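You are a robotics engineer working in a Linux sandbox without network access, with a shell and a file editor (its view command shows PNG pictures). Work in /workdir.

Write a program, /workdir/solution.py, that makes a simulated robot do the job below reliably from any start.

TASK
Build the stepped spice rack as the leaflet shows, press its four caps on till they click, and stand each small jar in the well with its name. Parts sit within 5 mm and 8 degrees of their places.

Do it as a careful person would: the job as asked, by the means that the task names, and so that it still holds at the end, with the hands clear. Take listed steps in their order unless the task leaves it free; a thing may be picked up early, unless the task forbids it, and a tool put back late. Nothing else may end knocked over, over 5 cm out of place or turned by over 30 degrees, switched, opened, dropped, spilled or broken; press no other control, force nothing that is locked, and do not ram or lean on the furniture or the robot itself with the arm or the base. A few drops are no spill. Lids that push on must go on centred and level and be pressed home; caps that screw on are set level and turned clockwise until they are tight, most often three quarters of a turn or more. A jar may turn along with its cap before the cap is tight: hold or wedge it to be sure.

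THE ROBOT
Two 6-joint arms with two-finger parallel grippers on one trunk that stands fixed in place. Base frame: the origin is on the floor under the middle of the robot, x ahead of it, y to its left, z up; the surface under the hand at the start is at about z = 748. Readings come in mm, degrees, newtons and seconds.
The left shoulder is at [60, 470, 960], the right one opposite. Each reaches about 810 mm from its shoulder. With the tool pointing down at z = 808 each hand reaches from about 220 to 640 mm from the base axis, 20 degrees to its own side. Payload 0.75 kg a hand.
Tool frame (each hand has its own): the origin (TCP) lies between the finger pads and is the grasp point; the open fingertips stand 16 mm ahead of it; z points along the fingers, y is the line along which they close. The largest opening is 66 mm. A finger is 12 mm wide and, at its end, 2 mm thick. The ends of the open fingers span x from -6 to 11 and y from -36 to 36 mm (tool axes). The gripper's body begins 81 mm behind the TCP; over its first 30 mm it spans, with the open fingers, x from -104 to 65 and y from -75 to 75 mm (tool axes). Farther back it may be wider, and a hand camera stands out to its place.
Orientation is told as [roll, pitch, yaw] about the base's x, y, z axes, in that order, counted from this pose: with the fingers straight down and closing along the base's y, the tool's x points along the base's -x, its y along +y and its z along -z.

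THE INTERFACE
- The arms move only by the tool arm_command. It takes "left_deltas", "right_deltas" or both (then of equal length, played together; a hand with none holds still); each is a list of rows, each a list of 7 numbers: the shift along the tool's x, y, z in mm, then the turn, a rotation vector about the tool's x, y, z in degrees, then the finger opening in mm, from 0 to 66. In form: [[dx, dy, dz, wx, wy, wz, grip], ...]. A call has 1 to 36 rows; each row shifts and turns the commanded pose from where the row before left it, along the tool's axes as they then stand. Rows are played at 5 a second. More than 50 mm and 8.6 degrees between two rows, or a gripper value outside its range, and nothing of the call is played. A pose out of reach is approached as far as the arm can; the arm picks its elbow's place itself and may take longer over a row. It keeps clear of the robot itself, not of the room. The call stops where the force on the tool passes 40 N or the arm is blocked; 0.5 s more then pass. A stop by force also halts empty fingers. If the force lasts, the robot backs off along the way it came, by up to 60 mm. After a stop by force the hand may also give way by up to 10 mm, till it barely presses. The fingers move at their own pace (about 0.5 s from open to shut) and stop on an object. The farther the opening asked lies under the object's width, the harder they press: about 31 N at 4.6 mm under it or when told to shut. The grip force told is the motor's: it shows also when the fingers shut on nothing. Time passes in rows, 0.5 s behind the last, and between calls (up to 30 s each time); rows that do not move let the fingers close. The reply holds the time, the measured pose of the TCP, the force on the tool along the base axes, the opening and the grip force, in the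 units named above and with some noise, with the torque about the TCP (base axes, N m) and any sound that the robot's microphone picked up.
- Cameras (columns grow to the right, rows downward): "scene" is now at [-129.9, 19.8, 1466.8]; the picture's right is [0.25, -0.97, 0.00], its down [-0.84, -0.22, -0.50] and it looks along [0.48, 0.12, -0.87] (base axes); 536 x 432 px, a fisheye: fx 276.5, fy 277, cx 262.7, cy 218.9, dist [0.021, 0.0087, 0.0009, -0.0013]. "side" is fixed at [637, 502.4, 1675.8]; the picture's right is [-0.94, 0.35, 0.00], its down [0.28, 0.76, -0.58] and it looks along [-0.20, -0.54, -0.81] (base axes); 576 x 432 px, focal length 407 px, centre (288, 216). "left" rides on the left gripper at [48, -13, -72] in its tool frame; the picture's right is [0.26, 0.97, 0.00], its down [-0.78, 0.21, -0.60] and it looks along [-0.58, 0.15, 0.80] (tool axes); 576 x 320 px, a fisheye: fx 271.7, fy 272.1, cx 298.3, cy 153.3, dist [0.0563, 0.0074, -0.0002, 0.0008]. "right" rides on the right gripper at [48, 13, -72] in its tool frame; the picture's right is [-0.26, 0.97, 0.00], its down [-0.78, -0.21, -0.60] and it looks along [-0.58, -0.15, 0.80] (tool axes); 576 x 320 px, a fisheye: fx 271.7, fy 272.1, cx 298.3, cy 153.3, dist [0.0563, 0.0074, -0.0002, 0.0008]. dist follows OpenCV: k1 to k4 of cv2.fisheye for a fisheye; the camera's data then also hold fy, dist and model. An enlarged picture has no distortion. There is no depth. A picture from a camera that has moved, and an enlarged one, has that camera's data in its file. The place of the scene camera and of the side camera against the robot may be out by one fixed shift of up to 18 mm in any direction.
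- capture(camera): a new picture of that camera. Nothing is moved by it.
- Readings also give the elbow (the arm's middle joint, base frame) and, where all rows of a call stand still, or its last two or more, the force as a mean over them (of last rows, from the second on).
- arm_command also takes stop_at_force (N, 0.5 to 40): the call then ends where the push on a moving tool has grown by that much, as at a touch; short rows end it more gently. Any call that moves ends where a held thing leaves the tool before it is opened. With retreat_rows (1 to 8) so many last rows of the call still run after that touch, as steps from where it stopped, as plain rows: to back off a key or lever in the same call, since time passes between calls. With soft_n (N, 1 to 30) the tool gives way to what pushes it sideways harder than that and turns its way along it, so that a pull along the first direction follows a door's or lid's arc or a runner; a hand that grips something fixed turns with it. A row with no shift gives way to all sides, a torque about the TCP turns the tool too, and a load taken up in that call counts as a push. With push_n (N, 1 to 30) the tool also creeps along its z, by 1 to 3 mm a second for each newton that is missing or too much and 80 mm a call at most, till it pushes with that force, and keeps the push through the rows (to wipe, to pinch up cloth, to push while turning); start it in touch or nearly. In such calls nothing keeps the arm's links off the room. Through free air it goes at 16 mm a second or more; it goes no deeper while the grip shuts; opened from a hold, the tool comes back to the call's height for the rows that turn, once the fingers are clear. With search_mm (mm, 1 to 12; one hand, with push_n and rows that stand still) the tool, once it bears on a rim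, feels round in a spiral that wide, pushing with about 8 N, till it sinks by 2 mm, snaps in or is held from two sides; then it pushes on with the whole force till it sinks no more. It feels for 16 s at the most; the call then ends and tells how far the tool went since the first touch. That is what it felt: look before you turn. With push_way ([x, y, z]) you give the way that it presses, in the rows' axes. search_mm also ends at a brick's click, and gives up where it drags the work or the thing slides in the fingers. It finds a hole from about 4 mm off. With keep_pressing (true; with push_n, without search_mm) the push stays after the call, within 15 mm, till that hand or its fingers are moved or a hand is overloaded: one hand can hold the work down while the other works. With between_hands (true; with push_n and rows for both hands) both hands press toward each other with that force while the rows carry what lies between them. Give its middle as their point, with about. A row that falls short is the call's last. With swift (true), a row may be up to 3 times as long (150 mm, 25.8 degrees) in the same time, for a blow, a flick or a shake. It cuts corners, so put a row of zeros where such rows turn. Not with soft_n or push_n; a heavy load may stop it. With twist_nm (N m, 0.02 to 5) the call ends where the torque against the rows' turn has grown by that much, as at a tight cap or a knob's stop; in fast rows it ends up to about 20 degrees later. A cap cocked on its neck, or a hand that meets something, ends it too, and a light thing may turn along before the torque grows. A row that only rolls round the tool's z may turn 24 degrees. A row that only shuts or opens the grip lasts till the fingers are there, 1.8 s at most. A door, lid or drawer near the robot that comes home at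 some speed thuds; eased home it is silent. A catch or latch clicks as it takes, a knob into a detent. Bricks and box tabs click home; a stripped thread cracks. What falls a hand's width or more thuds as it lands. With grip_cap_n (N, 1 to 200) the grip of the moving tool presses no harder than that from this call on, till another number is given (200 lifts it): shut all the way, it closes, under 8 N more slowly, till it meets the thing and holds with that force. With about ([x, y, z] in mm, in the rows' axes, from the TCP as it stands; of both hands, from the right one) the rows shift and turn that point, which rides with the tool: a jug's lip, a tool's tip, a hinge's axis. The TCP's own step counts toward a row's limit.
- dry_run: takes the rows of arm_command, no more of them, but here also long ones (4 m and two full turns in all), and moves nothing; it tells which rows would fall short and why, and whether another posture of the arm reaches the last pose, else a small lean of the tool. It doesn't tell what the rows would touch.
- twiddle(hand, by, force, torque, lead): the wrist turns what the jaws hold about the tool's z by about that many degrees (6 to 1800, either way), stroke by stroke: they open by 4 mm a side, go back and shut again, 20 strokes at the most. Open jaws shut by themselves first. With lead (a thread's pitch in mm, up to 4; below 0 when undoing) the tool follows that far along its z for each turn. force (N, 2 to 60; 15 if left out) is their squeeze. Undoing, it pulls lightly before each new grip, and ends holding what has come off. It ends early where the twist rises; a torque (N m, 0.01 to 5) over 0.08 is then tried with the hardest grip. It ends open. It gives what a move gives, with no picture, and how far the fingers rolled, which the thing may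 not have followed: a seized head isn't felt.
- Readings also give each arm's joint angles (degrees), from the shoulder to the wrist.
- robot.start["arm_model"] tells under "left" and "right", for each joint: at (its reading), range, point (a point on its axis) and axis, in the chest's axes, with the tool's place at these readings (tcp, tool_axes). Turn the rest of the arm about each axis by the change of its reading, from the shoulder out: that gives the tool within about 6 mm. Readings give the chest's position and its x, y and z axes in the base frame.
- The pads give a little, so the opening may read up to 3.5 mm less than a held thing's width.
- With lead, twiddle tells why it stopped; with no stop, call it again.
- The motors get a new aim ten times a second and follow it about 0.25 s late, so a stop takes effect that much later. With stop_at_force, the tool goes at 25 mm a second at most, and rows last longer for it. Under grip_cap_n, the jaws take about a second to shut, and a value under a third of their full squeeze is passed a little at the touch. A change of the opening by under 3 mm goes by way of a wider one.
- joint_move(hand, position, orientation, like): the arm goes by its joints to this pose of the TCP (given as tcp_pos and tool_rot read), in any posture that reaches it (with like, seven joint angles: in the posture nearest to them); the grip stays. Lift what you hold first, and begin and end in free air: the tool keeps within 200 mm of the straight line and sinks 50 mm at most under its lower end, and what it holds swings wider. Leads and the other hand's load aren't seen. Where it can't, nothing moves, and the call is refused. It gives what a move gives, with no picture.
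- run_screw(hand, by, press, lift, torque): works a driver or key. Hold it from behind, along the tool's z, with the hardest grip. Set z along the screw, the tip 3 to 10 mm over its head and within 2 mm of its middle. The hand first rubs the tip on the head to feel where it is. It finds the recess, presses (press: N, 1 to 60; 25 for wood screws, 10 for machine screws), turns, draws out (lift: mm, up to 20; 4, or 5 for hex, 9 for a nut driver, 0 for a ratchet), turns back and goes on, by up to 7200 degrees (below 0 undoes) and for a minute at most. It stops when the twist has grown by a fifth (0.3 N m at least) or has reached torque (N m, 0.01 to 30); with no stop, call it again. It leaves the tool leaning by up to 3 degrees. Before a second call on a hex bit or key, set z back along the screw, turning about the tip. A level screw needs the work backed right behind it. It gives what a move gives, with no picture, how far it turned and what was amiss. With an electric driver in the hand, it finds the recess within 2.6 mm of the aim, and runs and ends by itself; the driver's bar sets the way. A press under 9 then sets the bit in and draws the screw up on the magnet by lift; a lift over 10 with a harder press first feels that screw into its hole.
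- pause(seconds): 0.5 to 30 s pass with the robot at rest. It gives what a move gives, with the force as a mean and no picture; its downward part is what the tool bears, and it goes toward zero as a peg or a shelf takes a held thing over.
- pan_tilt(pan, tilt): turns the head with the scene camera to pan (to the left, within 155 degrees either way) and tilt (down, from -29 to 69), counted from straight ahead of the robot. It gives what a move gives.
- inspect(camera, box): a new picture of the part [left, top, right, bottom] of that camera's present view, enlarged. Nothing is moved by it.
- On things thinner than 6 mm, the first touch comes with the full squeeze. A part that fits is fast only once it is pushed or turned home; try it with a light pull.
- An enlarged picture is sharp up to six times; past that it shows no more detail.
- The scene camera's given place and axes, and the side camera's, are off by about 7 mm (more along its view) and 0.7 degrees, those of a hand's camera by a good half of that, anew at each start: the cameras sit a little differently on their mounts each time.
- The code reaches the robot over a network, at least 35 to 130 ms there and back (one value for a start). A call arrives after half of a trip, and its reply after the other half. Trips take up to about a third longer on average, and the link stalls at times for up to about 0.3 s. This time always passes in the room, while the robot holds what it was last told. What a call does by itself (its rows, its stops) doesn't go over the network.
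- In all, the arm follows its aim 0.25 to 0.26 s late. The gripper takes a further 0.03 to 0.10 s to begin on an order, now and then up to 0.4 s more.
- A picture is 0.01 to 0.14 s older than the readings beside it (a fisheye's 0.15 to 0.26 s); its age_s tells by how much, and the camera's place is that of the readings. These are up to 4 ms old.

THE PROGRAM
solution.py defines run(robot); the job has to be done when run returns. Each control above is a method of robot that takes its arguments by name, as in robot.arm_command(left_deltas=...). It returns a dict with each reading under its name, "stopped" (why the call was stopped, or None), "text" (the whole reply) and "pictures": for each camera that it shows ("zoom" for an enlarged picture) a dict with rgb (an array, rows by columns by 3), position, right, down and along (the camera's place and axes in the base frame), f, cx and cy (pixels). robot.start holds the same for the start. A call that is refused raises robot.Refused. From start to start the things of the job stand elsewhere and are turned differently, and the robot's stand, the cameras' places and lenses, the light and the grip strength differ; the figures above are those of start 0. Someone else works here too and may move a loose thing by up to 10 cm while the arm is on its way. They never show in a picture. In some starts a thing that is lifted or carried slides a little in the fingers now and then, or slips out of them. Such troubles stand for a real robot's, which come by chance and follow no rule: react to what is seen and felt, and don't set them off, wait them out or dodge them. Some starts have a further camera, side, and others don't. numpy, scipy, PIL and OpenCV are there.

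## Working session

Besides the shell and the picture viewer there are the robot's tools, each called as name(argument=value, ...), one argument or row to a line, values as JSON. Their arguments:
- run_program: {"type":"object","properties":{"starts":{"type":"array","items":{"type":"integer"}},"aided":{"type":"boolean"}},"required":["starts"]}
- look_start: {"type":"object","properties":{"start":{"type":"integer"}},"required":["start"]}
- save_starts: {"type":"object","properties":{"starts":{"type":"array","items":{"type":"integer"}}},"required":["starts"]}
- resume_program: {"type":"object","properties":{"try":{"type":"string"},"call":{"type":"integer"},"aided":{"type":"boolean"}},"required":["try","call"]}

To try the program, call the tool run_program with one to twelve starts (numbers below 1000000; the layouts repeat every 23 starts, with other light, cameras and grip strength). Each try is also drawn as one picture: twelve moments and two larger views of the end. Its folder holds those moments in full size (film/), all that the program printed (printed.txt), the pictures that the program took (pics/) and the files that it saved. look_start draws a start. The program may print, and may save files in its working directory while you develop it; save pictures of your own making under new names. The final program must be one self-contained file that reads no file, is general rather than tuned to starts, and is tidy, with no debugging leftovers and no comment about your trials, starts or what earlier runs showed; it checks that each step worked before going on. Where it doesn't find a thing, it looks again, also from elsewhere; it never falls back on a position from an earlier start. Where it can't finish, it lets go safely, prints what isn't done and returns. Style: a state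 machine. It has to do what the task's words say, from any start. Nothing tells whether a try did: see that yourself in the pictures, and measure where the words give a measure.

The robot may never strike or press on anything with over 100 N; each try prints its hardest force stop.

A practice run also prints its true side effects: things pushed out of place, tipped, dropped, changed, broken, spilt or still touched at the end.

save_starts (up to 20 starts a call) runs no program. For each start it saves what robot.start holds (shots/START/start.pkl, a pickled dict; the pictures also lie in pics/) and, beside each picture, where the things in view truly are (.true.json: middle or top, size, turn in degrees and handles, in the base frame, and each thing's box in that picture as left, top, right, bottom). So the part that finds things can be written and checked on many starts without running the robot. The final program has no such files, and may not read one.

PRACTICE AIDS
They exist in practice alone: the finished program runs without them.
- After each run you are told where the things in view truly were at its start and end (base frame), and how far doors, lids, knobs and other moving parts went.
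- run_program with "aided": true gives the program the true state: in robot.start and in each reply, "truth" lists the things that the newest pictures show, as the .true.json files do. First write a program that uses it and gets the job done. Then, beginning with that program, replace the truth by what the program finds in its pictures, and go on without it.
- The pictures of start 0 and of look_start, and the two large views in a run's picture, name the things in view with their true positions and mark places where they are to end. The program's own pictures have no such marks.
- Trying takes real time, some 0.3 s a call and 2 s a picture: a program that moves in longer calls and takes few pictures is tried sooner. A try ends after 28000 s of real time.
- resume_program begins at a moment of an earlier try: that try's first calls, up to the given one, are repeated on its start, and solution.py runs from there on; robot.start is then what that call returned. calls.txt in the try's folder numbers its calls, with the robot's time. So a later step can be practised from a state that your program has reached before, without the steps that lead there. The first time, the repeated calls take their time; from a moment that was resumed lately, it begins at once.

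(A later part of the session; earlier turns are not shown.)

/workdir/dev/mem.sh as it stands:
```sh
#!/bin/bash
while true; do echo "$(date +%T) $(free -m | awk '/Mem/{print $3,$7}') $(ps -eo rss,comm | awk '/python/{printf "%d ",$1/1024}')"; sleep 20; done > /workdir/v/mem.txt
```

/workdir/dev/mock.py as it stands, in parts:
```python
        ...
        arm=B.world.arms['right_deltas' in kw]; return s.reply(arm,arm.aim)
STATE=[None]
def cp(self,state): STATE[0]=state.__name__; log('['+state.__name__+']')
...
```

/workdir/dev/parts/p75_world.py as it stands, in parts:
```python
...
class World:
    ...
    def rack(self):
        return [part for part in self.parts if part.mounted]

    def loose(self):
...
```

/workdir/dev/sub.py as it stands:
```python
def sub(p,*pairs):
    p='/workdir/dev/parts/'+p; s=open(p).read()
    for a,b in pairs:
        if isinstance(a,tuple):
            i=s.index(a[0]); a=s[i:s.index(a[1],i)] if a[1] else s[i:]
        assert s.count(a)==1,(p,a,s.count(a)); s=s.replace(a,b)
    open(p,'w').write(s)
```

```bash
cd /workdir/dev; sed -i 's/^STATE=\[None\]/STATE=[None]; Arm.FRICTION=Arm.FRICTION*1e-3; Arm.LOADED_FRICTION=Arm.LOADED_FRICTION*0; Arm.GIVE=Arm.GIVE*1e-3/' mock.py
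export OMP_NUM_THREADS=1; (time python3 mock.py 0) 2>&1 | tail -12 & python3 mock.py 16 0.15 2>&1 | tail; wait; grep -E 'STEP|DRAW|ASIDE|PRESS|BUMP|room|site' /tmp/mock0.txt /tmp/mock16.txt| cut -c1-180
```

```text
Not done: right cap of the light shelf, left cap of the dark shelf, right cap of the dark shelf, rail, rose jar, sumac jar, curry jar, poppy jar, cinnamon jar, pepper jar, turmeric jar, dill jar, paprika jar, salt jar
162
Not done: right cap of the light shelf, left cap of the dark shelf, right cap of the dark shelf, rail, rose jar, sumac jar, curry jar, poppy jar, cinnamon jar, pepper jar, turmeric jar, dill jar, paprika jar, salt jar
148

real	1m10.703s
user	1m8.451s
sys	0m1.675s
/tmp/mock0.txt:site [550. -60. 760.] {0.0: 14, 20.0: 13, 30.0: 12, 41.0: 11}
/tmp/mock0.txt:ASIDE cap [ 425. -101.  769.] [('right', 416.0, -370.0)]
/tmp/mock0.txt:DRAW right [-41.   0.   0.] tilt 20 [-0.01 -0.01 -0.02] [0 0 0]
/tmp/mock0.txt:STEP left side cost 5.3 [('left', 509.0, 85.0)] grasp [14.  0. 59.] tilt 20
/tmp/mock0.txt:STEP right side cost 5.0 [('right', 509.0, -205.0)] grasp [20.  0. 58.] tilt 0
/tmp/mock0.txt:STEP light shelf cost 6.9 [('left', 467.0, -60.0)] grasp [-0. 61. 21.] tilt 20
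/tmp/mock0.txt:STEP dark shelf cost 17.0 [('left', 475.0, 195.0), ('left', 530.0, -60.0)] grasp [ 0. -4. 19.] tilt 30
/tmp/mock0.txt:STEP dark shelf cost 10.5 [('left', 530.0, -60.0)] grasp [ 0. 92. 17.] tilt 30
/tmp/mock0.txt:STEP left cap of the light shelf cost 6.8 [('right', 467.0, 85.0)] grasp [-4.  0. 22.] tilt 40
/tmp/mock0.txt:PRESS left cap of the light shelf left 0.0 {}
/tmp/mock0.txt:STEP right cap of the light shelf cost 16.9 [('right', 440.0, -470.0), ('right', 467.0, 157.0)] grasp [ 2.  0. 23.] tilt 60
/tmp/mock0.txt:STEP right cap of the light shelf cost 9.7 [('right', 467.0, 157.0)] grasp [-9.  0. 19.] tilt 60
/tmp/mock0.txt:  BUMPED out of reach
/tmp/mock0.txt:STEP right cap of the light shelf cost 6.3 [('right', 258.0, 157.0)] grasp [-4.  0. 22.] tilt 40
/tmp/mock0.txt:  BUMPED out of reach
/tmp/mock0.txt:STEP right cap of the light shelf cost 6.2 [('right', 258.0, -205.0)] grasp [-4.  0. 22.] tilt 40
/tmp/mock0.txt:  BUMPED out of reach
/tmp/mock16.txt:site [600.  40. 760.] {0.0: 95, 20.0: 63, 30.0: 32, 41.0: 23}
/tmp/mock16.txt:DRAW left [-41.   0.   0.] tilt 30 [-0.01  0.01 -0.02] [0 0 0]
/tmp/mock16.txt:STEP left side cost 5.2 [('left', 559.0, 185.0)] grasp [14.  0. 59.] tilt 20
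/tmp/mock16.txt:STEP right side cost 12.2 [('right', 485.0, -145.0), ('right', 559.0, -105.0)] grasp [42.  0. 66.] tilt 30
/tmp/mock16.txt:STEP right side cost 6.0 [('right', 559.0, -105.0)] grasp [-6.  0. 73.] tilt 30
/tmp/mock16.txt:STEP light shelf cost 6.1 [('left', 517.0, 40.0)] grasp [-0. 41. 21.] tilt 20
/tmp/mock16.txt:STEP light shelf cost 6.1 [('left', 517.0, 40.0)] grasp [-0. 41. 21.] tilt 20
/tmp/mock16.txt:STEP dark shelf cost 13.0 [('left', 580.0, 40.0)] grasp [ -0. 101.  21.] tilt 20
/tmp/mock16.txt:STEP left cap of the light shelf cost 5.4 [('left', 517.0, 185.0)] grasp [ 4.  0. 22.] tilt 0
/tmp/mock16.txt:PRESS left cap of the light shelf left 0.0 {}
/tmp/mock16.txt:STEP right cap of the light shelf cost 5.8 [('left', 432.0, 185.0)] grasp [ 0.  0. 23.] tilt 20
/tmp/mock16.txt:STEP right cap of the light shelf cost 5.4 [('left', 305.0, 620.0)] grasp [ 4.  0. 22.] tilt 0
/tmp/mock16.txt:STEP right cap of the light shelf cost 5.4 [('left', 305.0, 620.0)] grasp [ 4.  0. 22.] tilt 0
/tmp/mock16.txt:  BUMPED out of reach
/tmp/mock16.txt:STEP right cap of the light shelf cost 15.3 [('left', 440.0, 455.0), ('left', 177.0, 1055.0)] grasp [ 4.  0. 22.] tilt 60
/tmp/mock16.txt:STEP right cap of the light shelf cost 7.9 [('left', 177.0, 1055.0)] grasp [-8.  0. 20.] tilt 60
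/tmp/mock16.txt:STEP right cap of the light shelf cost 7.9 [('left', 177.0, 1055.0)] grasp [-8.  0. 20.] tilt 60
/tmp/mock16.txt:  BUMPED out of reach
```

```bash
cd /workdir/dev; python3 - <<'E'
from sub import sub
sub('p75_world.py',('''        return [part for part in self.parts if part.mounted]
''','''        """The plinth, then all that is mounted on it."""
        return sorted((part for part in self.parts if part.mounted),
                      key=lambda part: part.kind != "plinth")
'''))
E
export OMP_NUM_THREADS=1; (time python3 mock.py 0) 2>&1 | tail -12 & python3 mock.py 16 0.15 2>&1 | tail; wait; grep -E 'STEP|DRAW|ASIDE|PRESS|BUMP|room|site' /tmp/mock0.txt /tmp/mock16.txt| cut -c10-180
```

```text
Not done: right cap of the dark shelf, rail, rose jar, sumac jar, curry jar, poppy jar, cinnamon jar, pepper jar, turmeric jar, dill jar, paprika jar, salt jar
141

real	0m38.547s
user	0m36.393s
sys	0m1.331s
The rack is built and filled.
371
0.txt:site [550. -60. 760.] {0.0: 14, 20.0: 13, 30.0: 12, 41.0: 11}
0.txt:ASIDE cap [ 425. -101.  769.] [('right', 416.0, -370.0)]
0.txt:DRAW right [-41.   0.   0.] tilt 20 [-0.01 -0.01 -0.02] [0 0 0]
0.txt:STEP left side cost 5.3 [('left', 509.0, 85.0)] grasp [14.  0. 59.] tilt 20
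0.txt:STEP right side cost 5.0 [('right', 509.0, -205.0)] grasp [20.  0. 58.] tilt 0
0.txt:STEP light shelf cost 6.9 [('left', 467.0, -60.0)] grasp [-0. 61. 21.] tilt 20
0.txt:STEP dark shelf cost 17.0 [('left', 475.0, 195.0), ('left', 530.0, -60.0)] grasp [ 0. -4. 19.] tilt 30
0.txt:STEP dark shelf cost 10.5 [('left', 530.0, -60.0)] grasp [ 0. 92. 17.] tilt 30
0.txt:STEP left cap of the light shelf cost 6.8 [('right', 467.0, 85.0)] grasp [-4.  0. 22.] tilt 40
0.txt:PRESS left cap of the light shelf left 0.0 {}
0.txt:STEP right cap of the light shelf cost 5.4 [('right', 467.0, -205.0)] grasp [ 2.  0. 23.] tilt 10
0.txt:PRESS right cap of the light shelf right 0.0 {'snap': 1}
0.txt:STEP left cap of the dark shelf cost 15.6 [('right', 370.0, -48.0), ('left', 530.0, 85.0)] grasp [-14.   0.  13.] tilt 60
0.txt:STEP left cap of the dark shelf cost 7.2 [('left', 530.0, 85.0)] grasp [-8.  0. 20.] tilt 60
0.txt:PRESS left cap of the dark shelf left 0.4 {'snap': 2}
16.txt:site [600.  40. 760.] {0.0: 95, 20.0: 63, 30.0: 32, 41.0: 23}
16.txt:DRAW left [-41.   0.   0.] tilt 30 [-0.01  0.01 -0.02] [0 0 0]
16.txt:STEP left side cost 5.2 [('left', 559.0, 185.0)] grasp [14.  0. 59.] tilt 20
16.txt:STEP right side cost 12.2 [('right', 485.0, -145.0), ('right', 559.0, -105.0)] grasp [42.  0. 66.] tilt 30
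16.txt:STEP right side cost 6.0 [('right', 559.0, -105.0)] grasp [-6.  0. 73.] tilt 30
16.txt:STEP right side cost 6.0 [('right', 559.0, -105.0)] grasp [-6.  0. 73.] tilt 30
16.txt:STEP right side cost 6.0 [('right', 559.0, -105.0)] grasp [-6.  0. 73.] tilt 30
16.txt:STEP right side cost 6.0 [('right', 559.0, -105.0)] grasp [-6.  0. 73.] tilt 30
16.txt:STEP right side cost 6.0 [('right', 559.0, -105.0)] grasp [-6.  0. 73.] tilt 30
16.txt:STEP light shelf cost 6.1 [('left', 517.0, 40.0)] grasp [-0. 41. 21.] tilt 20
16.txt:STEP dark shelf cost 13.0 [('left', 580.0, 40.0)] grasp [ -0. 101.  21.] tilt 20
16.txt:STEP dark shelf cost 13.0 [('left', 580.0, 40.0)] grasp [ -0. 101.  21.] tilt 20
16.txt:STEP left cap of the light shelf cost 5.4 [('left', 517.0, 185.0)] grasp [ 4.  0. 22.] tilt 0
16.txt:PRESS left cap of the light shelf left 0.0 {}
16.txt:PRESS left cap of the light shelf left 0.0 {}
16.txt:STEP right cap of the light shelf cost 5.5 [('right', 517.0, -105.0)] grasp [ 2.  0. 23.] tilt 10
16.txt:PRESS right cap of the light shelf right 0.1 {'snap': 1}
16.txt:STEP left cap of the dark shelf cost 13.3 [('right', 390.0, 5.0), ('left', 580.0, 185.0)] grasp [-2.  0. 23.] tilt 10
16.txt:STEP left cap of the dark shelf cost 5.5 [('left', 580.0, 185.0)] grasp [ 2.  0. 23.] tilt 10
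16.txt:STEP left cap of the dark shelf cost 5.5 [('left', 580.0, 185.0)] grasp [ 2.  0. 23.] tilt 10
16.txt:PRESS left cap of the dark shelf left 0.1 {'snap': 2}
16.txt:PRESS left cap of the dark shelf left 0.1 {'snap': 2}
16.txt:ASIDE sumac [ 701. -386.  760.] [('right', 390.0, -520.0)]
16.txt:ASIDE sumac [ 701. -386.  760.] [('right', 390.0, -520.0)]
16.txt:ASIDE sumac [ 701. -386.  760.] [('right', 390.0, -520.0)]
16.txt:STEP right cap of the dark shelf cost 11.5 [('right', 580.0, -105.0)] grasp [-4.  0. 22.] tilt 40
16.txt:PRESS right cap of the dark shelf right 0.8 {'snap': 3}
16.txt:STEP rail cost 11.9 [('left', 622.0, 40.0)] grasp [ -0. 110.  22.] tilt 50
16.txt:STEP rose jar cost 5.5 [('right', 580.0, -62.0)] grasp [-1.  0. 73.] tilt 30
16.txt:STEP sumac jar cost 6.6 [('right', 580.0, -11.0)] grasp [-3.  0. 73.] tilt 40
16.txt:STEP sumac jar cost 6.3 [('left', 580.0, -11.0)] grasp [-5.  0. 72.] tilt 50
16.txt:STEP curry jar cost 12.5 [('right', 415.0, 30.0), ('left', 580.0, 40.0)] grasp [ 1.  0. 73.] tilt 40
16.txt:STEP curry jar cost 5.8 [('left', 580.0, 40.0)] grasp [-3.  0. 73.] tilt 40
16.txt:STEP poppy jar cost 12.3 [('right', 415.0, 30.0), ('left', 580.0, 91.0)] grasp [ 1.  0. 73.] tilt 30
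16.txt:STEP poppy jar cost 5.4 [('left', 580.0, 91.0)] grasp [-1.  0. 73.] tilt 30
16.txt:STEP cinnamon jar cost 18.0 [('right', 415.0, 30.0), ('left', 580.0, 142.0)] grasp [-5.  0. 72.] tilt 20
16.txt:STEP cinnamon jar cost 18.0 [('right', 415.0, 30.0), ('left', 580.0, 142.0)] grasp [-5.  0. 72.] tilt 20
16.txt:STEP cinnamon jar cost 5.2 [('left', 580.0, 142.0)] grasp [ 1.  0. 73.] tilt 20
16.txt:STEP pepper jar cost 5.2 [('right', 517.0, -62.0)] grasp [ 1.  0. 73.] tilt 20
16.txt:STEP turmeric jar cost 5.4 [('right', 517.0, -11.0)] grasp [-1.  0. 73.] tilt 30
16.txt:STEP dill jar cost 7.2 [('right', 517.0, 40.0)] grasp [-3.  0. 73.] tilt 40
16.txt:STEP dill jar cost 7.2 [('right', 517.0, 40.0)] grasp [-3.  0. 73.] tilt 40
16.txt:STEP paprika jar cost 13.9 [('right', 517.0, 91.0)] grasp [-3.  0. 73.] tilt 40
16.txt:STEP salt jar cost 11.4 [('right', 415.0, 30.0), ('left', 517.0, 142.0)] grasp [ 1.  0. 73.] tilt 20
16.txt:STEP salt jar cost 5.2 [('left', 517.0, 142.0)] grasp [ 1.  0. 73.] tilt 20
```

```bash
cd /workdir; nohup bash dev/mem.sh >/dev/null 2>&1 &
```

```text
(no output)
```

run_program(
  starts=[46,62,13,52,61,65,48,51],
)

```text
start 46: the program ran to its end; ended at 1892 s after 934 calls; force stops 0; side effects: none; picture: runs/025_start46/film.png
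truly, at the start (base frame, mm): spice rack plinth middle [550.0, -60.0, 770.0], turned -90.0 degrees; stepped side middle [385.0, 30.0, 822.0], turned 180.0 degrees; stepped side middle [385.0, -150.0, 822.0], turned 180.0 degrees; small salt jar middle [710.0, -348.0, 783.0], turned -72.0 degrees; small paprika jar middle [345.0, -324.0, 795.0], turned -6.0 degrees; small dill jar middle [337.0, -137.0, 795.0], turned -169.0 degrees; small turmeric jar middle [550.0, -280.0, 795.0], turned -81.0 degrees; small pepper jar middle [681.0, -483.0, 783.0], turned -95.0 degrees; light jar shelf middle [490.0, 210.0, 767.0], turned 0.0 degrees; small cinnamon jar middle [598.0, -538.0, 768.0], turned -180.0 degrees; small poppy jar middle [505.0, -534.0, 783.0], turned 42.0 degrees; small curry jar middle [472.0, -296.0, 795.0], turned -166.0 degrees; small sumac jar middle [326.0, -439.0, 795.0], turned 131.0 degrees; small rose jar middle [515.0, -393.0, 795.0], turned 163.0 degrees; dark jar shelf middle [537.0, 336.0, 767.0], turned -11.0 degrees; notched rail middle [490.0, 143.0, 770.0], turned 0.0 degrees
truly, at the end (base frame, mm): spice rack plinth middle [539.0, -61.0, 770.0], turned -89.0 degrees; stepped side middle [537.0, 84.0, 830.0], turned -89.0 degrees; stepped side middle [542.0, -205.0, 831.0], turned -89.0 degrees; small salt jar middle [710.0, -348.0, 783.0], turned -72.0 degrees; small paprika jar middle [345.0, -324.0, 795.0], turned -6.0 degrees; small dill jar middle [337.0, -137.0, 795.0], turned -169.0 degrees; small turmeric jar middle [550.0, -280.0, 795.0], turned -81.0 degrees; small pepper jar middle [681.0, -483.0, 783.0], turned -95.0 degrees; light jar shelf middle [498.0, -62.0, 805.0], turned -89.0 degrees; small cinnamon jar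 middle [598.0, -538.0, 768.0], turned -180.0 degrees; small poppy jar middle [505.0, -534.0, 783.0], turned 42.0 degrees; small curry jar middle [472.0, -296.0, 795.0], turned -166.0 degrees; small sumac jar middle [326.0, -439.0, 795.0], turned 131.0 degrees; small rose jar middle [515.0, -393.0, 795.0], turned 163.0 degrees; dark jar shelf middle [560.0, -60.0, 853.0], turned -89.0 degrees; notched rail middle [490.0, 143.0, 770.0], turned 0.0 degrees
Not done: right cap of the dark shelf, rail, rose jar, sumac jar, curry jar, poppy jar, cinnamon jar, pepper jar, turmeric jar, dill jar, paprika jar, salt jar

start 62: the program ran to its end; ended at 1709 s after 476 calls; force stops 0; side effects: none; picture: runs/025_start62/film.png
truly, at the start (base frame, mm): spice rack plinth middle [600.0, 40.0, 770.0], turned -90.0 degrees; stepped side middle [435.0, 130.0, 822.0], turned -180.0 degrees; stepped side middle [435.0, -50.0, 822.0], turned -180.0 degrees; small salt jar middle [476.0, -185.0, 795.0], turned 118.0 degrees; small paprika jar middle [606.0, -427.0, 783.0], turned 134.0 degrees; small dill jar middle [516.0, -312.0, 795.0], turned -76.0 degrees; small turmeric jar middle [644.0, -228.0, 795.0], turned 1.0 degrees; small pepper jar middle [584.0, -314.0, 795.0], turned -84.0 degrees; light jar shelf middle [540.0, 310.0, 767.0], turned 0.0 degrees; small cinnamon jar middle [745.0, -235.0, 783.0], turned -35.0 degrees; small poppy jar middle [372.0, -438.0, 783.0], turned -121.0 degrees; small curry jar middle [509.0, -373.0, 795.0], turned 96.0 degrees; small sumac jar middle [701.0, -386.0, 795.0], turned -20.0 degrees; small rose jar middle [536.0, -435.0, 783.0], turned -151.0 degrees; dark jar shelf middle [540.0, 400.0, 767.0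], turned 0.0 degrees; notched rail middle [540.0, 243.0, 770.0], turned 0.0 degrees
truly, at the end (base frame, mm): spice rack plinth middle [583.0, 44.0, 770.0], turned -90.0 degrees; stepped side middle [428.0, 129.0, 822.0], turned -180.0 degrees; stepped side middle [579.0, 189.0, 837.0], turned -90.0 degrees; small salt jar middle [476.0, -185.0, 795.0], turned 118.0 degrees; small paprika jar middle [606.0, -427.0, 783.0], turned 134.0 degrees; small dill jar middle [516.0, -312.0, 795.0], turned -76.0 degrees; small turmeric jar middle [644.0, -228.0, 795.0], turned 1.0 degrees; small pepper jar middle [584.0, -314.0, 795.0], turned -84.0 degrees; light jar shelf middle [540.0, 310.0, 767.0], turned 0.0 degrees; small cinnamon jar middle [745.0, -235.0, 783.0], turned -35.0 degrees; small poppy jar middle [372.0, -438.0, 783.0], turned -121.0 degrees; small curry jar middle [509.0, -373.0, 795.0], turned 96.0 degrees; small sumac jar middle [701.0, -386.0, 795.0], turned -20.0 degrees; small rose jar middle [536.0, -435.0, 783.0], turned -151.0 degrees; dark jar shelf middle [540.0, 400.0, 767.0], turned 0.0 degrees; notched rail middle [540.0, 243.0, 770.0], turned 0.0 degrees
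Not done: right side, light shelf, dark shelf, left cap of the light shelf, right cap of the light shelf, left cap of the dark shelf, right cap of the dark shelf, rail, rose jar, sumac jar, curry jar, poppy jar, cinnamon jar, pepper jar, turmeric jar, dill jar, paprika jar, salt jar

start 13: the program ran to its end; ended at 1690 s after 681 calls; force stops 0; side effects: none; picture: runs/025_start13/film.png
truly, at the start (base frame, mm): spice rack plinth middle [500.0, -10.0, 770.0], turned -90.0 degrees; stepped side middle [335.0, 80.0, 822.0], turned -180.0 degrees; stepped side middle [335.0, -100.0, 822.0], turned -180.0 degrees; small salt jar middle [504.0, -212.0, 795.0], turned -145.0 degrees; small paprika jar middle [507.0, -320.0, 795.0], turned 149.0 degrees; small dill jar middle [515.0, -503.0, 768.0], turned 1.0 degrees; small turmeric jar middle [398.0, -333.0, 795.0], turned 129.0 degrees; small pepper jar middle [354.0, -258.0, 795.0], turned -10.0 degrees; light jar shelf middle [440.0, 260.0, 767.0], turned 0.0 degrees; small cinnamon jar middle [520.0, -388.0, 795.0], turned 57.0 degrees; small poppy jar middle [585.0, -502.0, 768.0], turned -2.0 degrees; small curry jar middle [421.0, -414.0, 795.0], turned -173.0 degrees; small sumac jar middle [667.0, -342.0, 783.0], turned -36.0 degrees; small rose jar middle [665.0, -266.0, 783.0], turned -86.0 degrees; dark jar shelf middle [440.0, 350.0, 767.0], turned 0.0 degrees; notched rail middle [440.0, 193.0, 770.0], turned 0.0 degrees
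truly, at the end (base frame, mm): spice rack plinth middle [502.0, -10.0, 770.0], turned -90.0 degrees; stepped side middle [503.0, 135.0, 830.0], turned -90.0 degrees; stepped side middle [501.0, -155.0, 830.0], turned -90.0 degrees; small salt jar middle [462.0, 92.0, 840.0], turned -166.0 degrees; small paprika jar middle [460.0, 41.0, 840.0], turned 134.0 degrees; small dill jar middle [462.0, -10.0, 840.0], turned 92.0 degrees; small turmeric jar middle [461.0, -60.0, 840.0], turned 119.0 degrees; small pepper jar middle [461.0, -113.0, 840.0], turned -10.0 degrees; light jar shelf middle [461.0, -10.0, 805.0], turned -90.0 degrees; small cinnamon jar middle [524.0, 92.0, 888.0], turned -13.0 degrees; small poppy jar middle [524.0, 41.0, 888.0], turned 21.0 degrees; small curry jar middle [524.0, -10.0, 888.0], turned 177.0 degrees; small sumac jar middle [523.0, -60.0, 888.0], turned 24.0 degrees; small rose jar middle [525.0, -110.0, 888.0], turned -105.0 degrees; dark jar shelf middle [523.0, -10.0, 853.0], turned -90.0 degrees; notched rail middle [566.0, -10.0, 883.0], turned -90.0 degrees
The rack is built and filled.

start 52: the program ran to its end; ended at 1224 s after 546 calls; force stops 0; side effects: none; picture: runs/025_start52/film.png
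truly, at the start (base frame, mm): spice rack plinth middle [500.0, 90.0, 770.0], turned -90.0 degrees; stepped side middle [335.0, 180.0, 822.0], turned -180.0 degrees; stepped side middle [335.0, 0.0, 822.0], turned -180.0 degrees; small salt jar middle [278.0, -91.0, 795.0], turned 69.0 degrees; small paprika jar middle [348.0, -388.0, 768.0], turned 180.0 degrees; small dill jar middle [526.0, -109.0, 795.0], turned 169.0 degrees; small turmeric jar middle [433.0, -209.0, 795.0], turned -115.0 degrees; small pepper jar middle [277.0, 47.0, 795.0], turned -84.0 degrees; light jar shelf middle [440.0, 360.0, 767.0], turned 0.0 degrees; small cinnamon jar middle [535.0, -403.0, 768.0], turned -4.0 degrees; small poppy jar middle [678.0, -215.0, 768.0], turned -91.0 degrees; small curry jar middle [437.0, -384.0, 783.0], turned 68.0 degrees; small sumac jar middle [531.0, -198.0, 795.0], turned 129.0 degrees; small rose jar middle [646.0, -281.0, 783.0], turned -78.0 degrees; dark jar shelf middle [441.0, 497.0, 767.0], turned -3.0 degrees; notched rail middle [440.0, 293.0, 770.0], turned 0.0 degrees
truly, at the end (base frame, mm): spice rack plinth middle [503.0, 92.0, 770.0], turned -90.0 degrees; stepped side middle [502.0, 237.0, 830.0], turned -90.0 degrees; stepped side middle [504.0, -53.0, 830.0], turned -90.0 degrees; small salt jar middle [460.0, 194.0, 840.0], turned 110.0 degrees; small paprika jar middle [463.0, 143.0, 840.0], turned -166.0 degrees; small dill jar middle [463.0, 93.0, 840.0], turned 160.0 degrees; small turmeric jar middle [463.0, 43.0, 840.0], turned -54.0 degrees; small pepper jar middle [462.0, -9.0, 840.0], turned -63.0 degrees; light jar shelf middle [462.0, 92.0, 805.0], turned -90.0 degrees; small cinnamon jar middle [522.0, 195.0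, 888.0], turned 107.0 degrees; small poppy jar middle [522.0, 144.0, 888.0], turned -86.0 degrees; small curry jar middle [523.0, 91.0, 888.0], turned 69.0 degrees; small sumac jar middle [526.0, 42.0, 888.0], turned -170.0 degrees; small rose jar middle [526.0, -9.0, 888.0], turned -43.0 degrees; dark jar shelf middle [524.0, 92.0, 853.0], turned -89.0 degrees; notched rail middle [566.0, 92.0, 883.0], turned -90.0 degrees
The rack is built and filled.

start 61: the program ran to its end; ended at 1337 s after 575 calls; force stops 0; side effects: none; picture: runs/025_start61/film.png
truly, at the start (base frame, mm): spice rack plinth middle [490.0, 99.0, 770.0], turned 85.0 degrees; stepped side middle [335.0, 180.0, 822.0], turned 180.0 degrees; stepped side middle [335.0, 0.0, 822.0], turned 180.0 degrees; small salt jar middle [641.0, -318.0, 783.0], turned 11.0 degrees; small paprika jar middle [566.0, -362.0, 783.0], turned 136.0 degrees; small dill jar middle [353.0, -126.0, 795.0], turned 2.0 degrees; small turmeric jar middle [672.0, -178.0, 768.0], turned 92.0 degrees; small pepper jar middle [494.0, -297.0, 795.0], turned 101.0 degrees; light jar shelf middle [440.0, 360.0, 767.0], turned 0.0 degrees; small cinnamon jar middle [542.0, -200.0, 795.0], turned 37.0 degrees; small poppy jar middle [490.0, -125.0, 795.0], turned -105.0 degrees; small curry jar middle [395.0, -296.0, 795.0], turned 32.0 degrees; small sumac jar middle [570.0, -278.0, 795.0], turned -81.0 degrees; small rose jar middle [333.0, -373.0, 783.0], turned -179.0 degrees; dark jar shelf middle [511.0, 452.0, 767.0], turned 177.0 degrees; notched rail middle [440.0, 293.0, 770.0], turned 0.0 degrees
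truly, at the end (base frame, mm): spice rack plinth middle [476.0, 102.0, 770.0], turned 84.0 degrees; stepped side middle [491.0, 247.0, 830.0], turned 84.0 degrees; stepped side middle [462.0, -42.0, 830.0], turned 84.0 degrees; small salt jar middle [510.0, -2.0, 840.0], turned 55.0 degrees; small paprika jar middle [515.0, 49.0, 840.0], turned 180.0 degrees; small dill jar middle [518.0, 98.0, 840.0], turned -74.0 degrees; small turmeric jar middle [523.0, 149.0, 840.0], turned -77.0 degrees; small pepper jar middle [527.0, 199.0, 840.0], turned 4.0 degrees; light jar shelf middle [519.0, 99.0, 805.0], turned 84.0 degrees; small cinnamon jar middle [446.0, 5.0, 888.0], turned 71.0 degrees; small poppy jar middle [453.0, 56.0, 888.0], turned -131.0 degrees; small curry jar middle [456.0, 107.0, 888.0], turned 6.0 degrees; small sumac jar middle [461.0, 155.0, 888.0], turned -83.0 degrees; small rose jar middle [466.0, 207.0, 888.0], turned -124.0 degrees; dark jar shelf middle [456.0, 105.0, 853.0], turned 84.0 degrees; notched rail middle [413.0, 109.0, 883.0], turned -96.0 degrees
The rack is built and filled.

start 65: the program ran to its end; ended at 870 s after 413 calls; force stops 0; side effects: none; picture: runs/025_start65/film.png
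truly, at the start (base frame, mm): spice rack plinth middle [606.0, 76.0, 770.0], turned -92.0 degrees; stepped side middle [443.0, 171.0, 822.0], turned 178.0 degrees; stepped side middle [438.0, -9.0, 822.0], turned 178.0 degrees; small salt jar middle [462.0, -410.0, 768.0], turned -2.0 degrees; small paprika jar middle [595.0, -422.0, 783.0], turned 116.0 degrees; small dill jar middle [557.0, -148.0, 795.0], turned 115.0 degrees; small turmeric jar middle [533.0, -417.0, 783.0], turned 178.0 degrees; small pepper jar middle [451.0, -285.0, 795.0], turned -142.0 degrees; light jar shelf middle [553.0, 348.0, 767.0], turned -2.0 degrees; small cinnamon jar middle [393.0, -206.0, 795.0], turned -12.0 degrees; small poppy jar middle [671.0, -381.0, 783.0], turned 146.0 degrees; small curry jar middle [534.0, -224.0, 795.0], turned 128.0 degrees; small sumac jar middle [687.0, -235.0, 795.0], turned 2.0 degrees; small rose jar middle [372.0, -137.0, 795.0], turned -9.0 degrees; dark jar shelf middle [581.0, 502.0, 767.0], turned -171.0 degrees; notched rail middle [551.0, 281.0, 770.0], turned -2.0 degrees
truly, at the end (base frame, mm): spice rack plinth middle [592.0, 79.0, 770.0], turned -92.0 degrees; stepped side middle [598.0, 224.0, 830.0], turned -92.0 degrees; stepped side middle [585.0, -65.0, 830.0], turned -93.0 degrees; small salt jar middle [462.0, -410.0, 768.0], turned -2.0 degrees; small paprika jar middle [595.0, -422.0, 783.0], turned 116.0 degrees; small dill jar middle [557.0, -148.0, 795.0], turned 115.0 degrees; small turmeric jar middle [533.0, -417.0, 783.0], turned 178.0 degrees; small pepper jar middle [451.0, -285.0, 795.0], turned -142.0 degrees; light jar shelf middle [549.0, 81.0, 805.0], turned -93.0 degrees; small cinnamon jar middle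 [393.0, -206.0, 795.0], turned -12.0 degrees; small poppy jar middle [671.0, -381.0, 783.0], turned 146.0 degrees; small curry jar middle [534.0, -224.0, 795.0], turned 128.0 degrees; small sumac jar middle [687.0, -235.0, 795.0], turned 2.0 degrees; small rose jar middle [372.0, -137.0, 795.0], turned -9.0 degrees; dark jar shelf middle [613.0, 78.0, 853.0], turned -93.0 degrees; notched rail middle [551.0, 281.0, 770.0], turned -2.0 degrees
Not done: rail, rose jar, sumac jar, curry jar, poppy jar, cinnamon jar, pepper jar, turmeric jar, dill jar, paprika jar, salt jar

start 48: the program ran to its end; ended at 1065 s after 456 calls; force stops 1, the hardest at 40 N; side effects: none; picture: runs/025_start48/film.png
truly, at the start (base frame, mm): spice rack plinth middle [550.0, 40.0, 770.0], turned -90.0 degrees; stepped side middle [385.0, 130.0, 822.0], turned -180.0 degrees; stepped side middle [385.0, -50.0, 822.0], turned -180.0 degrees; small salt jar middle [425.0, -61.0, 795.0], turned -4.0 degrees; small paprika jar middle [550.0, -367.0, 795.0], turned 48.0 degrees; small dill jar middle [352.0, -386.0, 795.0], turned -44.0 degrees; small turmeric jar middle [328.0, -57.0, 795.0], turned 80.0 degrees; small pepper jar middle [621.0, -253.0, 795.0], turned -135.0 degrees; light jar shelf middle [490.0, 310.0, 767.0], turned 0.0 degrees; small cinnamon jar middle [701.0, -255.0, 783.0], turned -94.0 degrees; small poppy jar middle [715.0, -337.0, 783.0], turned 120.0 degrees; small curry jar middle [425.0, -302.0, 795.0], turned -86.0 degrees; small sumac jar middle [638.0, -180.0, 795.0], turned 139.0 degrees; small rose jar middle [509.0, -450.0, 783.0], turned 159.0 degrees; dark jar shelf middle [527.0, 481.0, 765.0], turned 6.0 degrees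; notched rail middle [490.0, 243.0, 770.0], turned 0.0 degrees
truly, at the end (base frame, mm): spice rack plinth middle [541.0, 69.0, 770.0], turned -85.0 degrees; stepped side middle [529.0, 213.0, 830.0], turned -85.0 degrees; stepped side middle [699.0, 329.0, 772.0], turned -78.0 degrees; small salt jar middle [365.0, -170.0, 795.0], turned -163.0 degrees; small paprika jar middle [550.0, -367.0, 795.0], turned 48.0 degrees; small dill jar middle [352.0, -386.0, 795.0], turned -44.0 degrees; small turmeric jar middle [328.0, -57.0, 795.0], turned 80.0 degrees; small pepper jar middle [621.0, -253.0, 795.0], turned -135.0 degrees; light jar shelf middle [708.0, 141.0, 776.0], turned 97.0 degrees; small cinnamon jar middle [701.0, -255.0, 783.0], turned -94.0 degrees; small poppy jar middle [715.0, -337.0, 783.0], turned 120.0 degrees; small curry jar middle [425.0, -302.0, 795.0], turned -86.0 degrees; small sumac jar middle [638.0, -180.0, 795.0], turned 139.0 degrees; small rose jar middle [509.0, -450.0, 783.0], turned 159.0 degrees; dark jar shelf middle [546.0, 390.0, 767.0], turned 43.0 degrees; notched rail middle [493.0, 233.0, 770.0], turned 5.0 degrees
Not done: dark shelf, left cap of the light shelf, right cap of the light shelf, left cap of the dark shelf, right cap of the dark shelf, rail, rose jar, sumac jar, curry jar, poppy jar, cinnamon jar, pepper jar, turmeric jar, dill jar, paprika jar, salt jar

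start 51: the program ran to its end; ended at 1236 s after 583 calls; force stops 0; side effects: none; picture: runs/025_start51/film.png
truly, at the start (base frame, mm): spice rack plinth middle [550.0, 40.0, 770.0], turned -90.0 degrees; stepped side middle [385.0, 130.0, 822.0], turned -180.0 degrees; stepped side middle [385.0, -50.0, 822.0], turned -180.0 degrees; small salt jar middle [623.0, -313.0, 795.0], turned -23.0 degrees; small paprika jar middle [410.0, -218.0, 795.0], turned 178.0 degrees; small dill jar middle [413.0, -342.0, 795.0], turned -163.0 degrees; small turmeric jar middle [508.0, -415.0, 783.0], turned -135.0 degrees; small pepper jar middle [386.0, -438.0, 783.0], turned -122.0 degrees; light jar shelf middle [490.0, 310.0, 767.0], turned 0.0 degrees; small cinnamon jar middle [577.0, -169.0, 795.0], turned 129.0 degrees; small poppy jar middle [611.0, -246.0, 795.0], turned 126.0 degrees; small curry jar middle [577.0, -435.0, 783.0], turned 160.0 degrees; small sumac jar middle [483.0, -323.0, 795.0], turned -64.0 degrees; small rose jar middle [724.0, -404.0, 768.0], turned 77.0 degrees; dark jar shelf middle [526.0, 396.0, 767.0], turned 6.0 degrees; notched rail middle [490.0, 243.0, 770.0], turned 0.0 degrees
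truly, at the end (base frame, mm): spice rack plinth middle [537.0, 43.0, 770.0], turned -90.0 degrees; stepped side middle [538.0, 187.0, 830.0], turned -90.0 degrees; stepped side middle [536.0, -103.0, 830.0], turned -90.0 degrees; small salt jar middle [541.0, -320.0, 795.0], turned -40.0 degrees; small paprika jar middle [410.0, -218.0, 795.0], turned 178.0 degrees; small dill jar middle [413.0, -342.0, 795.0], turned -163.0 degrees; small turmeric jar middle [508.0, -415.0, 783.0], turned -135.0 degrees; small pepper jar middle [386.0, -438.0, 783.0], turned -122.0 degrees; light jar shelf middle [496.0, 43.0, 805.0], turned -90.0 degrees; small cinnamon jar middle [577.0, -169.0, 795.0], turned 129.0 degrees; small poppy jar middle [611.0, -246.0, 795.0], turned 126.0 degrees; small curry jar middle [577.0, -435.0, 783.0], turned 160.0 degrees; small sumac jar middle [483.0, -323.0, 795.0], turned -64.0 degrees; small rose jar middle [724.0, -404.0, 768.0], turned 77.0 degrees; dark jar shelf middle [559.0, 42.0, 853.0], turned -90.0 degrees; notched rail middle [600.0, 44.0, 898.0], turned -90.0 degrees
Not done: rail, rose jar, sumac jar, curry jar, poppy jar, cinnamon jar, pepper jar, turmeric jar, dill jar, paprika jar, salt jar
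```

```bash
cd /workdir; sort -k2 -n v/mem.txt | tail -2; pkill -f mem.sh; for s in 46 62 65 48 51 61; do echo == $s; grep -E 'site|DRAW|drawn|left to go|  rack' runs/025_start$s/log.txt | head -22 | cut -c1-170; done
```

```text
01:37:07 2152 1832 12 15 267 15 247 15 15 358 235 15 314 15 15 15 257 204 357 
01:36:47 2234 1750 12 15 267 15 369 15 15 358 235 15 204 15 15 15 257 329 310 
== 46
site [559. -72. 761.] {0.0: 13, 20.0: 13, 30.0: 12, 41.0: 11}
DRAW right [-40.93  -0.07   0.  ] tilt 20 [ 0.92  0.6  -0.83] [ 5.7  5.2 14.7]
  drawn [-35.09  -7.04  -0.01] [11.9  6.1  4.8]
  rack [(0.63, [3.4, -5.0, 0.1]), (0.98, [32.1, 6.3, 0.2]), (0.84, [17.2, 6.2, 0.2])]
  left to go [-37.93   0.71   0.5 ] 0.2276744206576135
DRAW right [-37.87   0.58   0.5 ] tilt 20 [-0.61  1.76 -1.26] [ 0.5 -0.8 13.5]
  drawn [-31.9   -6.24   0.12] [13.1  6.7  3.9]
  rack [(0.81, [0.2, 5.3, 0.2]), (0.99, [28.1, 5.6, 0.3]), (0.78, [12.7, 5.5, 0.3])]
  left to go [-34.09   1.24   0.5 ] 0.4891345684720582
DRAW right [-33.97   1.19   0.5 ] tilt 20 [-0.74  0.1  -0.48] [-5.5 -3.5 11.3]
  drawn [-28.76  -5.97   0.08] [12.   7.2  4. ]
  rack [(0.78, [-1.2, 5.5, 0.1]), (0.96, [26.9, 5.7, 0.0]), (0.76, [13.0, 5.6, 0.1])]
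  left to go [-32.08   1.47   0.5 ] 0.4822232170566517
DRAW right [-31.86   1.45   0.5 ] tilt 20 [ 0.59 -0.32 -0.22] [ 1.   1.6 12.7]
  drawn [-27.06  -5.77  -0.01] [12.5  6.6  4.3]
  rack [(0.81, [-1.0, 4.9, 0.1]), (1.0, [24.6, 5.2, 0.0]), (0.72, [10.3, 5.0, -0.2])]
  left to go [-29.42   2.05   0.5 ] 0.5271044531597788
DRAW right [-29.32   2.02   0.5 ] tilt 20 [-0.96 -0.74 -0.55] [ 6.3  4.5 14.7]
  drawn [-25.26  -5.08   0.28] [13.   7.3  3.9]
  rack [(0.75, [-2.3, 4.5, -0.2]), (1.0, [23.9, 4.8, 0.0]), (0.92, [38.8, 5.0, 0.2])]
  left to go [-27.93   2.34   0.5 ] 0.6106885423444055
  rack [(0.95, [0.8, -0.2, 0.3]), (0.87, [0.8, -0.2, 0.3]), (0.87, [0.8, -0.2, 0.3])]
== 62
site [605.  12. 761.] {0.0: 96, 20.0: 64, 30.0: 60, 41.0: 25}
DRAW left [-41.17   0.11   0.  ] tilt 30 [1.99 1.42 0.81] [-4.8  4.1 14.3]
  drawn [-35.19   7.79   0.2 ] [13.5 -8.8  3.9]
  rack [(0.71, [3.6, 4.7, -0.2]), (0.96, [31.3, -7.2, -0.3]), (0.86, [31.1, -18.3, -0.4])]
  left to go [-37.27  -0.44   1.13] -0.7873839840045842
DRAW left [-37.6   -0.53   1.13] tilt 30 [-1.04 -0.52  0.62] [-5.7  4.4 10.9]
  drawn [-30.37   8.82   0.09] [15.4 -7.5  2.6]
  rack [(0.69, [-1.8, 4.0, -0.1]), (0.95, [26.1, -7.9, -0.2]), (0.81, [25.8, -18.7, -0.3])]
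  left to go [-33.29  -1.45   1.13] -0.9575308585073974
DRAW left [-33.47  -2.01   1.13] tilt 30 [ 0.72 -0.14 -1.18] [ 9.4 -7.  13.6]
  drawn [-27.21   6.47   0.22] [15.  -7.6  2.2]
  rack [(0.84, [-2.6, -5.1, -0.3]), (0.99, [24.1, -5.7, -0.2]), (0.79, [24.5, 5.7, -0.2])]
  left to go [-30.39  -2.75   1.13] -1.1936656661687746
DRAW left [-30.32  -2.58   1.13] tilt 40 [ 0.78 -0.15  0.97] [ 5.3 -4.2 10.5]
  drawn [-26.21   5.42   0.14] [13.  -7.1  1.6]
  rack [(0.82, [5.8, -4.5, -0.0]), (0.95, [23.4, -4.9, 0.1]), (0.81, [36.7, -5.2, -0.2])]
  left to go [-27.46  -3.1    1.13] -1.1815194583152067
DRAW left [-27.89  -3.28   1.13] tilt 40 [ 0.02 -0.04  0.74] [ 4.7 -4.5 10.9]
  drawn [-23.64   3.98   0.15] [14.5 -6.8  2.4]
  rack [(0.87, [2.8, -3.4, -0.4]), (0.97, [21.7, -3.7, 0.1]), (0.87, [35.6, -4.1, -0.0])]
  left to go [-26.    -3.5    1.13] -1.1849178520956936
  rack [(0.99, [0.2, -0.0, 0.0]), (0.91, [0.2, -0.0, 0.0]), (0.76, [12.4, -0.2, 0.4])]
== 65
site [598.  84. 760.] {0.0: 96, 20.0: 65, 30.0: 61, 41.0: 28}
DRAW left [-41.2    0.05   0.  ] tilt 30 [ 1.63  0.78 -0.47] [-0.9  0.9 11.6]
  drawn [-36.82   6.65   0.23] [12.5 -6.   3.4]
  rack [(0.81, [7.9, -4.9, -0.3]), (0.96, [32.3, -5.7, -0.3]), (0.77, [32.7, 5.7, -0.4])]
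  left to go [-36.64  -0.88   0.49] -2.0751000665182477
DRAW left [-36.78  -0.93   0.49] tilt 30 [ 0.05 -0.75  0.73] [-3.4  2.2 13.5]
  drawn [-30.34   7.81   0.25] [15.9 -6.3  3.3]
  rack [(0.61, [-0.1, 5.0, 0.1]), (0.95, [27.3, -7.5, -0.2]), (0.82, [27.7, 4.1, -0.2])]
  left to go [-33.73  -1.29   0.49] -2.204049367953595
DRAW left [-33.91  -1.5    0.49] tilt 30 [-0.04 -1.21  0.88] [ 5.  -4.8 12.1]
  drawn [-27.97   6.77   0.15] [14.9 -6.3  1.5]
  rack [(0.83, [-1.8, -5.1, -0.2]), (0.98, [25.9, -6.3, -0.2]), (0.81, [26.4, 5.3, -0.2])]
  left to go [-31.85  -2.01   0.49] -2.364320044178583
DRAW left [-31.84  -2.1    0.49] tilt 20 [-0.13 -1.07 -0.11] [ 1.6 -1.1 11.2]
  drawn [-27.26   4.19  -0.08] [14.1 -7.3  3.6]
  rack [(0.81, [1.9, -2.9, -0.2]), (0.95, [24.6, -3.8, -0.1]), (0.84, [38.4, -4.5, -0.3])]
  left to go [-29.22  -2.45   0.49] -2.4617185808163145
DRAW left [-29.2   -2.46   0.49] tilt 20 [-0.54 -0.61 -0.35] [-8.2  5.6 11.9]
  drawn [-25.4    4.09   0.31] [14.4 -8.2  2.2]
  rack [(0.83, [-1.6, -2.6, -0.1]), (0.96, [23.0, -3.7, -0.2]), (0.86, [37.4, -4.4, -0.1])]
  left to go [-26.75  -2.82   0.49] -2.6188408195287574
  rack [(0.98, [0.4, 0.4, 0.0]), (0.9, [0.4, 0.4, 0.0]), (0.9, [0.4, 0.4, 0.0])]
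== 48
site [558.  18. 760.] {0.0: 16, 20.0: 14, 30.0: 13, 41.0: 12}
DRAW left [-40.88  -0.07   0.  ] tilt 20 [-0.79  0.77 -3.94] [ 7.7 -7.9 11.5]
  drawn [-33.55   7.58   0.13] [12.3 -7.4  3.7]
  rack [(0.67, [6.1, 4.0, -0.3]), (0.96, [29.1, -7.1, -0.1]), (0.83, [29.1, -18.0, -0.2])]
  left to go [-36.38  -0.56   0.09] 0.1414419947844476
DRAW left [-36.65  -0.76   0.09] tilt 30 [-0.3  -0.45 -1.83] [ 7.6 -5.7 13.4]
  drawn [-29.09   6.7    0.47] [13.  -6.2  2.5]
  rack [(0.66, [-1.6, 4.8, 0.0]), (0.94, [26.2, -6.3, -0.0]), (0.86, [15.1, -6.3, -0.0])]
  left to go [-33.74  -1.18   0.09] 0.05023341677807822
DRAW left [-33.86  -1.37   0.09] tilt 30 [ 1.45 -0.31 -1.44] [-6.8  4.6 12.7]
  drawn [-26.57   5.76   0.47] [11.4 -5.9  2.7]
  rack [(0.75, [-2.7, -5.2, 0.2]), (0.91, [24.3, -5.2, -0.0]), (0.84, [13.5, -5.2, -0.0])]
  left to go [-31.54  -1.88   0.09] -0.06243626507171849
DRAW left [-31.57  -1.79   0.09] tilt 20 [ 0.09 -0.33 -2.1 ] [-4.7  2.7 10.5]
  drawn [-24.47   5.62   0.25] [12.8 -8.7  1.8]
  rack [(0.77, [-0.6, -5.2, 0.0]), (0.96, [22.1, -5.3, 0.1]), (0.76, [6.7, -5.2, 0.3])]
  left to go [-29.2   -2.08   0.09] -0.041300526763615196
DRAW left [-29.4   -2.38   0.09] tilt 20 [-0.47  0.28 -1.97] [-2.8  2.1 11.5]
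  drawn [-22.86   5.3   -0.05] [13.  -7.7  3.7]
  rack [(0.8, [7.1, -5.1, 0.2]), (0.96, [20.5, -5.2, -0.1]), (0.76, [9.5, -5.1, -0.1])]
  left to go [-27.    -2.48   0.09] -0.18251147726964576
  rack [(0.75, [-0.1, -0.2, -0.1]), (0.58, [-9.8, -2.9, -3.9]), (0.58, [-9.8, -2.9, -3.9])]
== 51
site [563.  50. 760.] {0.0: 14, 20.0: 14, 30.0: 12, 41.0: 11}
DRAW left [-41.15   0.07   0.  ] tilt 20 [-0.02 -0.19 -2.52] [-0.3  0.  11.6]
  drawn [-34.91   6.6    0.05] [10.9 -7.7  5.3]
  rack [(0.66, [2.3, 5.2, -0.3]), (0.96, [30.7, -6.0, -0.2]), (0.87, [19.3, -6.0, -0.3])]
  left to go [-36.96  -0.53   0.38] 0.1710900942760249
DRAW left [-37.28  -0.86   0.38] tilt 20 [-1.22 -1.7  -1.62] [-6.6  4.4 11.3]
  drawn [-32.19   5.87  -0.07] [12.1 -7.1  3.8]
  rack [(0.6, [0.7, 4.8, -0.4]), (0.92, [28.6, -5.6, -0.2]), (0.78, [28.6, -16.2, -0.1])]
  left to go [-33.69  -1.13   0.38] 0.030501914850128233
DRAW left [-34.25  -1.44   0.38] tilt 20 [-0.09 -0.22 -1.84] [ 5.7 -5.7 13.3]
  drawn [-30.18   5.17   0.34] [12.1 -7.7  3.9]
  rack [(0.78, [0.3, -5.1, -0.4]), (0.96, [27.5, -5.2, -0.0]), (0.77, [14.5, -5.0, 0.6])]
  left to go [-31.57  -1.41   0.38] 0.058163440281998824
DRAW left [-31.67  -1.75   0.38] tilt 20 [-0.5  -0.51 -1.74] [ 1.  -0.3 12.9]
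  drawn [-26.78   4.47   0.16] [13.  -6.5  3.9]
  rack [(0.78, [-1.5, -4.5, -0.3]), (0.95, [24.7, -4.5, -0.1]), (0.71, [39.4, -4.5, -0.3])]
  left to go [-29.65  -1.69   0.38] -0.011980290571050893
DRAW left [-30.02  -2.06   0.38] tilt 20 [-1.72 -0.85 -1.96] [ 2.7 -3.2  9.2]
  drawn [-25.12   4.41   0.05] [12.6 -6.8  4.4]
  rack [(0.82, [-5.1, -4.1, -0.1]), (0.97, [22.8, -4.3, -0.1]), (0.84, [37.7, -4.3, -0.2])]
  left to go [-27.66  -2.2    0.38] -0.05500374624356346
  rack [(1.0, [0.2, -0.2, 0.0]), (0.49, [-8.2, -1.1, -0.1]), (0.5, [-8.1, -1.0, -0.0])]
== 61
site [476.  77. 761.] {0.0: 17, 20.0: 15, 30.0: 13}
DRAW left [-30.09   0.05   0.  ] tilt 0 [ 0.36  1.59 -0.51] [ 0.7  0.4 12.1]
  drawn [-22.92   7.26  -0.05] [ 13.7 -10.1   2.6]
  rack [(0.92, [1.6, -4.1, -0.4]), (0.99, [15.6, -5.3, -0.3]), (0.93, [29.4, -6.6, -0.3])]
  left to go [-22.75  -1.91   0.79] 174.55802742864824
DRAW left [-22.81  -2.     0.79] tilt 0 [ 0.36  1.43 -2.54] [-2.2  1.5 11.8]
  drawn [-17.5    4.45  -0.03] [13.9 -9.4  2.7]
  rack [(0.93, [1.9, -2.7, -0.2]), (0.99, [15.1, -4.1, -0.2]), (0.92, [28.8, -5.5, -0.2])]
  left to go [-20.38  -2.36   0.79] 174.43259364054003
DRAW left [-20.39  -2.43   0.79] tilt 0 [ 0.26  2.13 -3.23] [-4.7  4.3 10.8]
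  drawn [-14.51   3.54   0.17] [12.9 -8.7  3.1]
  rack [(0.97, [-1.2, -1.8, -0.2]), (0.99, [12.0, -3.1, -0.2]), (0.93, [25.7, -4.5, -0.2])]
  left to go [-17.88  -2.83   0.79] 174.28666122843808
DRAW left [-17.84  -2.89   0.79] tilt 0 [-0.39  1.48 -3.65] [ 5.8 -5.3 13.7]
  drawn [-13.22   3.54  -0.13] [11.7 -7.8  2.4]
  rack [(0.92, [-1.5, -1.9, -0.2]), (1.0, [11.5, -3.3, -0.2]), (0.87, [-1.4, -1.9, -0.2])]
  left to go [-16.16  -3.14   0.79] 174.19188423337593
DRAW left [-16.12  -3.22   0.79] tilt 0 [-0.29  1.6  -4.58] [-3.   2.9  8.2]
  drawn [-11.02   2.62   0.37] [11.3 -9.   3.2]
  rack [(0.92, [-2.3, -1.2, -0.1]), (1.0, [10.6, -2.6, -0.1]), (0.99, [10.6, -2.6, -0.1])]
  left to go [-15.67  -3.25   0.79] 174.15478357469615
  rack [(0.77, [-1.4, 0.2, 0.4]), (0.68, [-1.4, 0.2, 0.4]), (0.69, [-1.4, 0.2, 0.4])]
```

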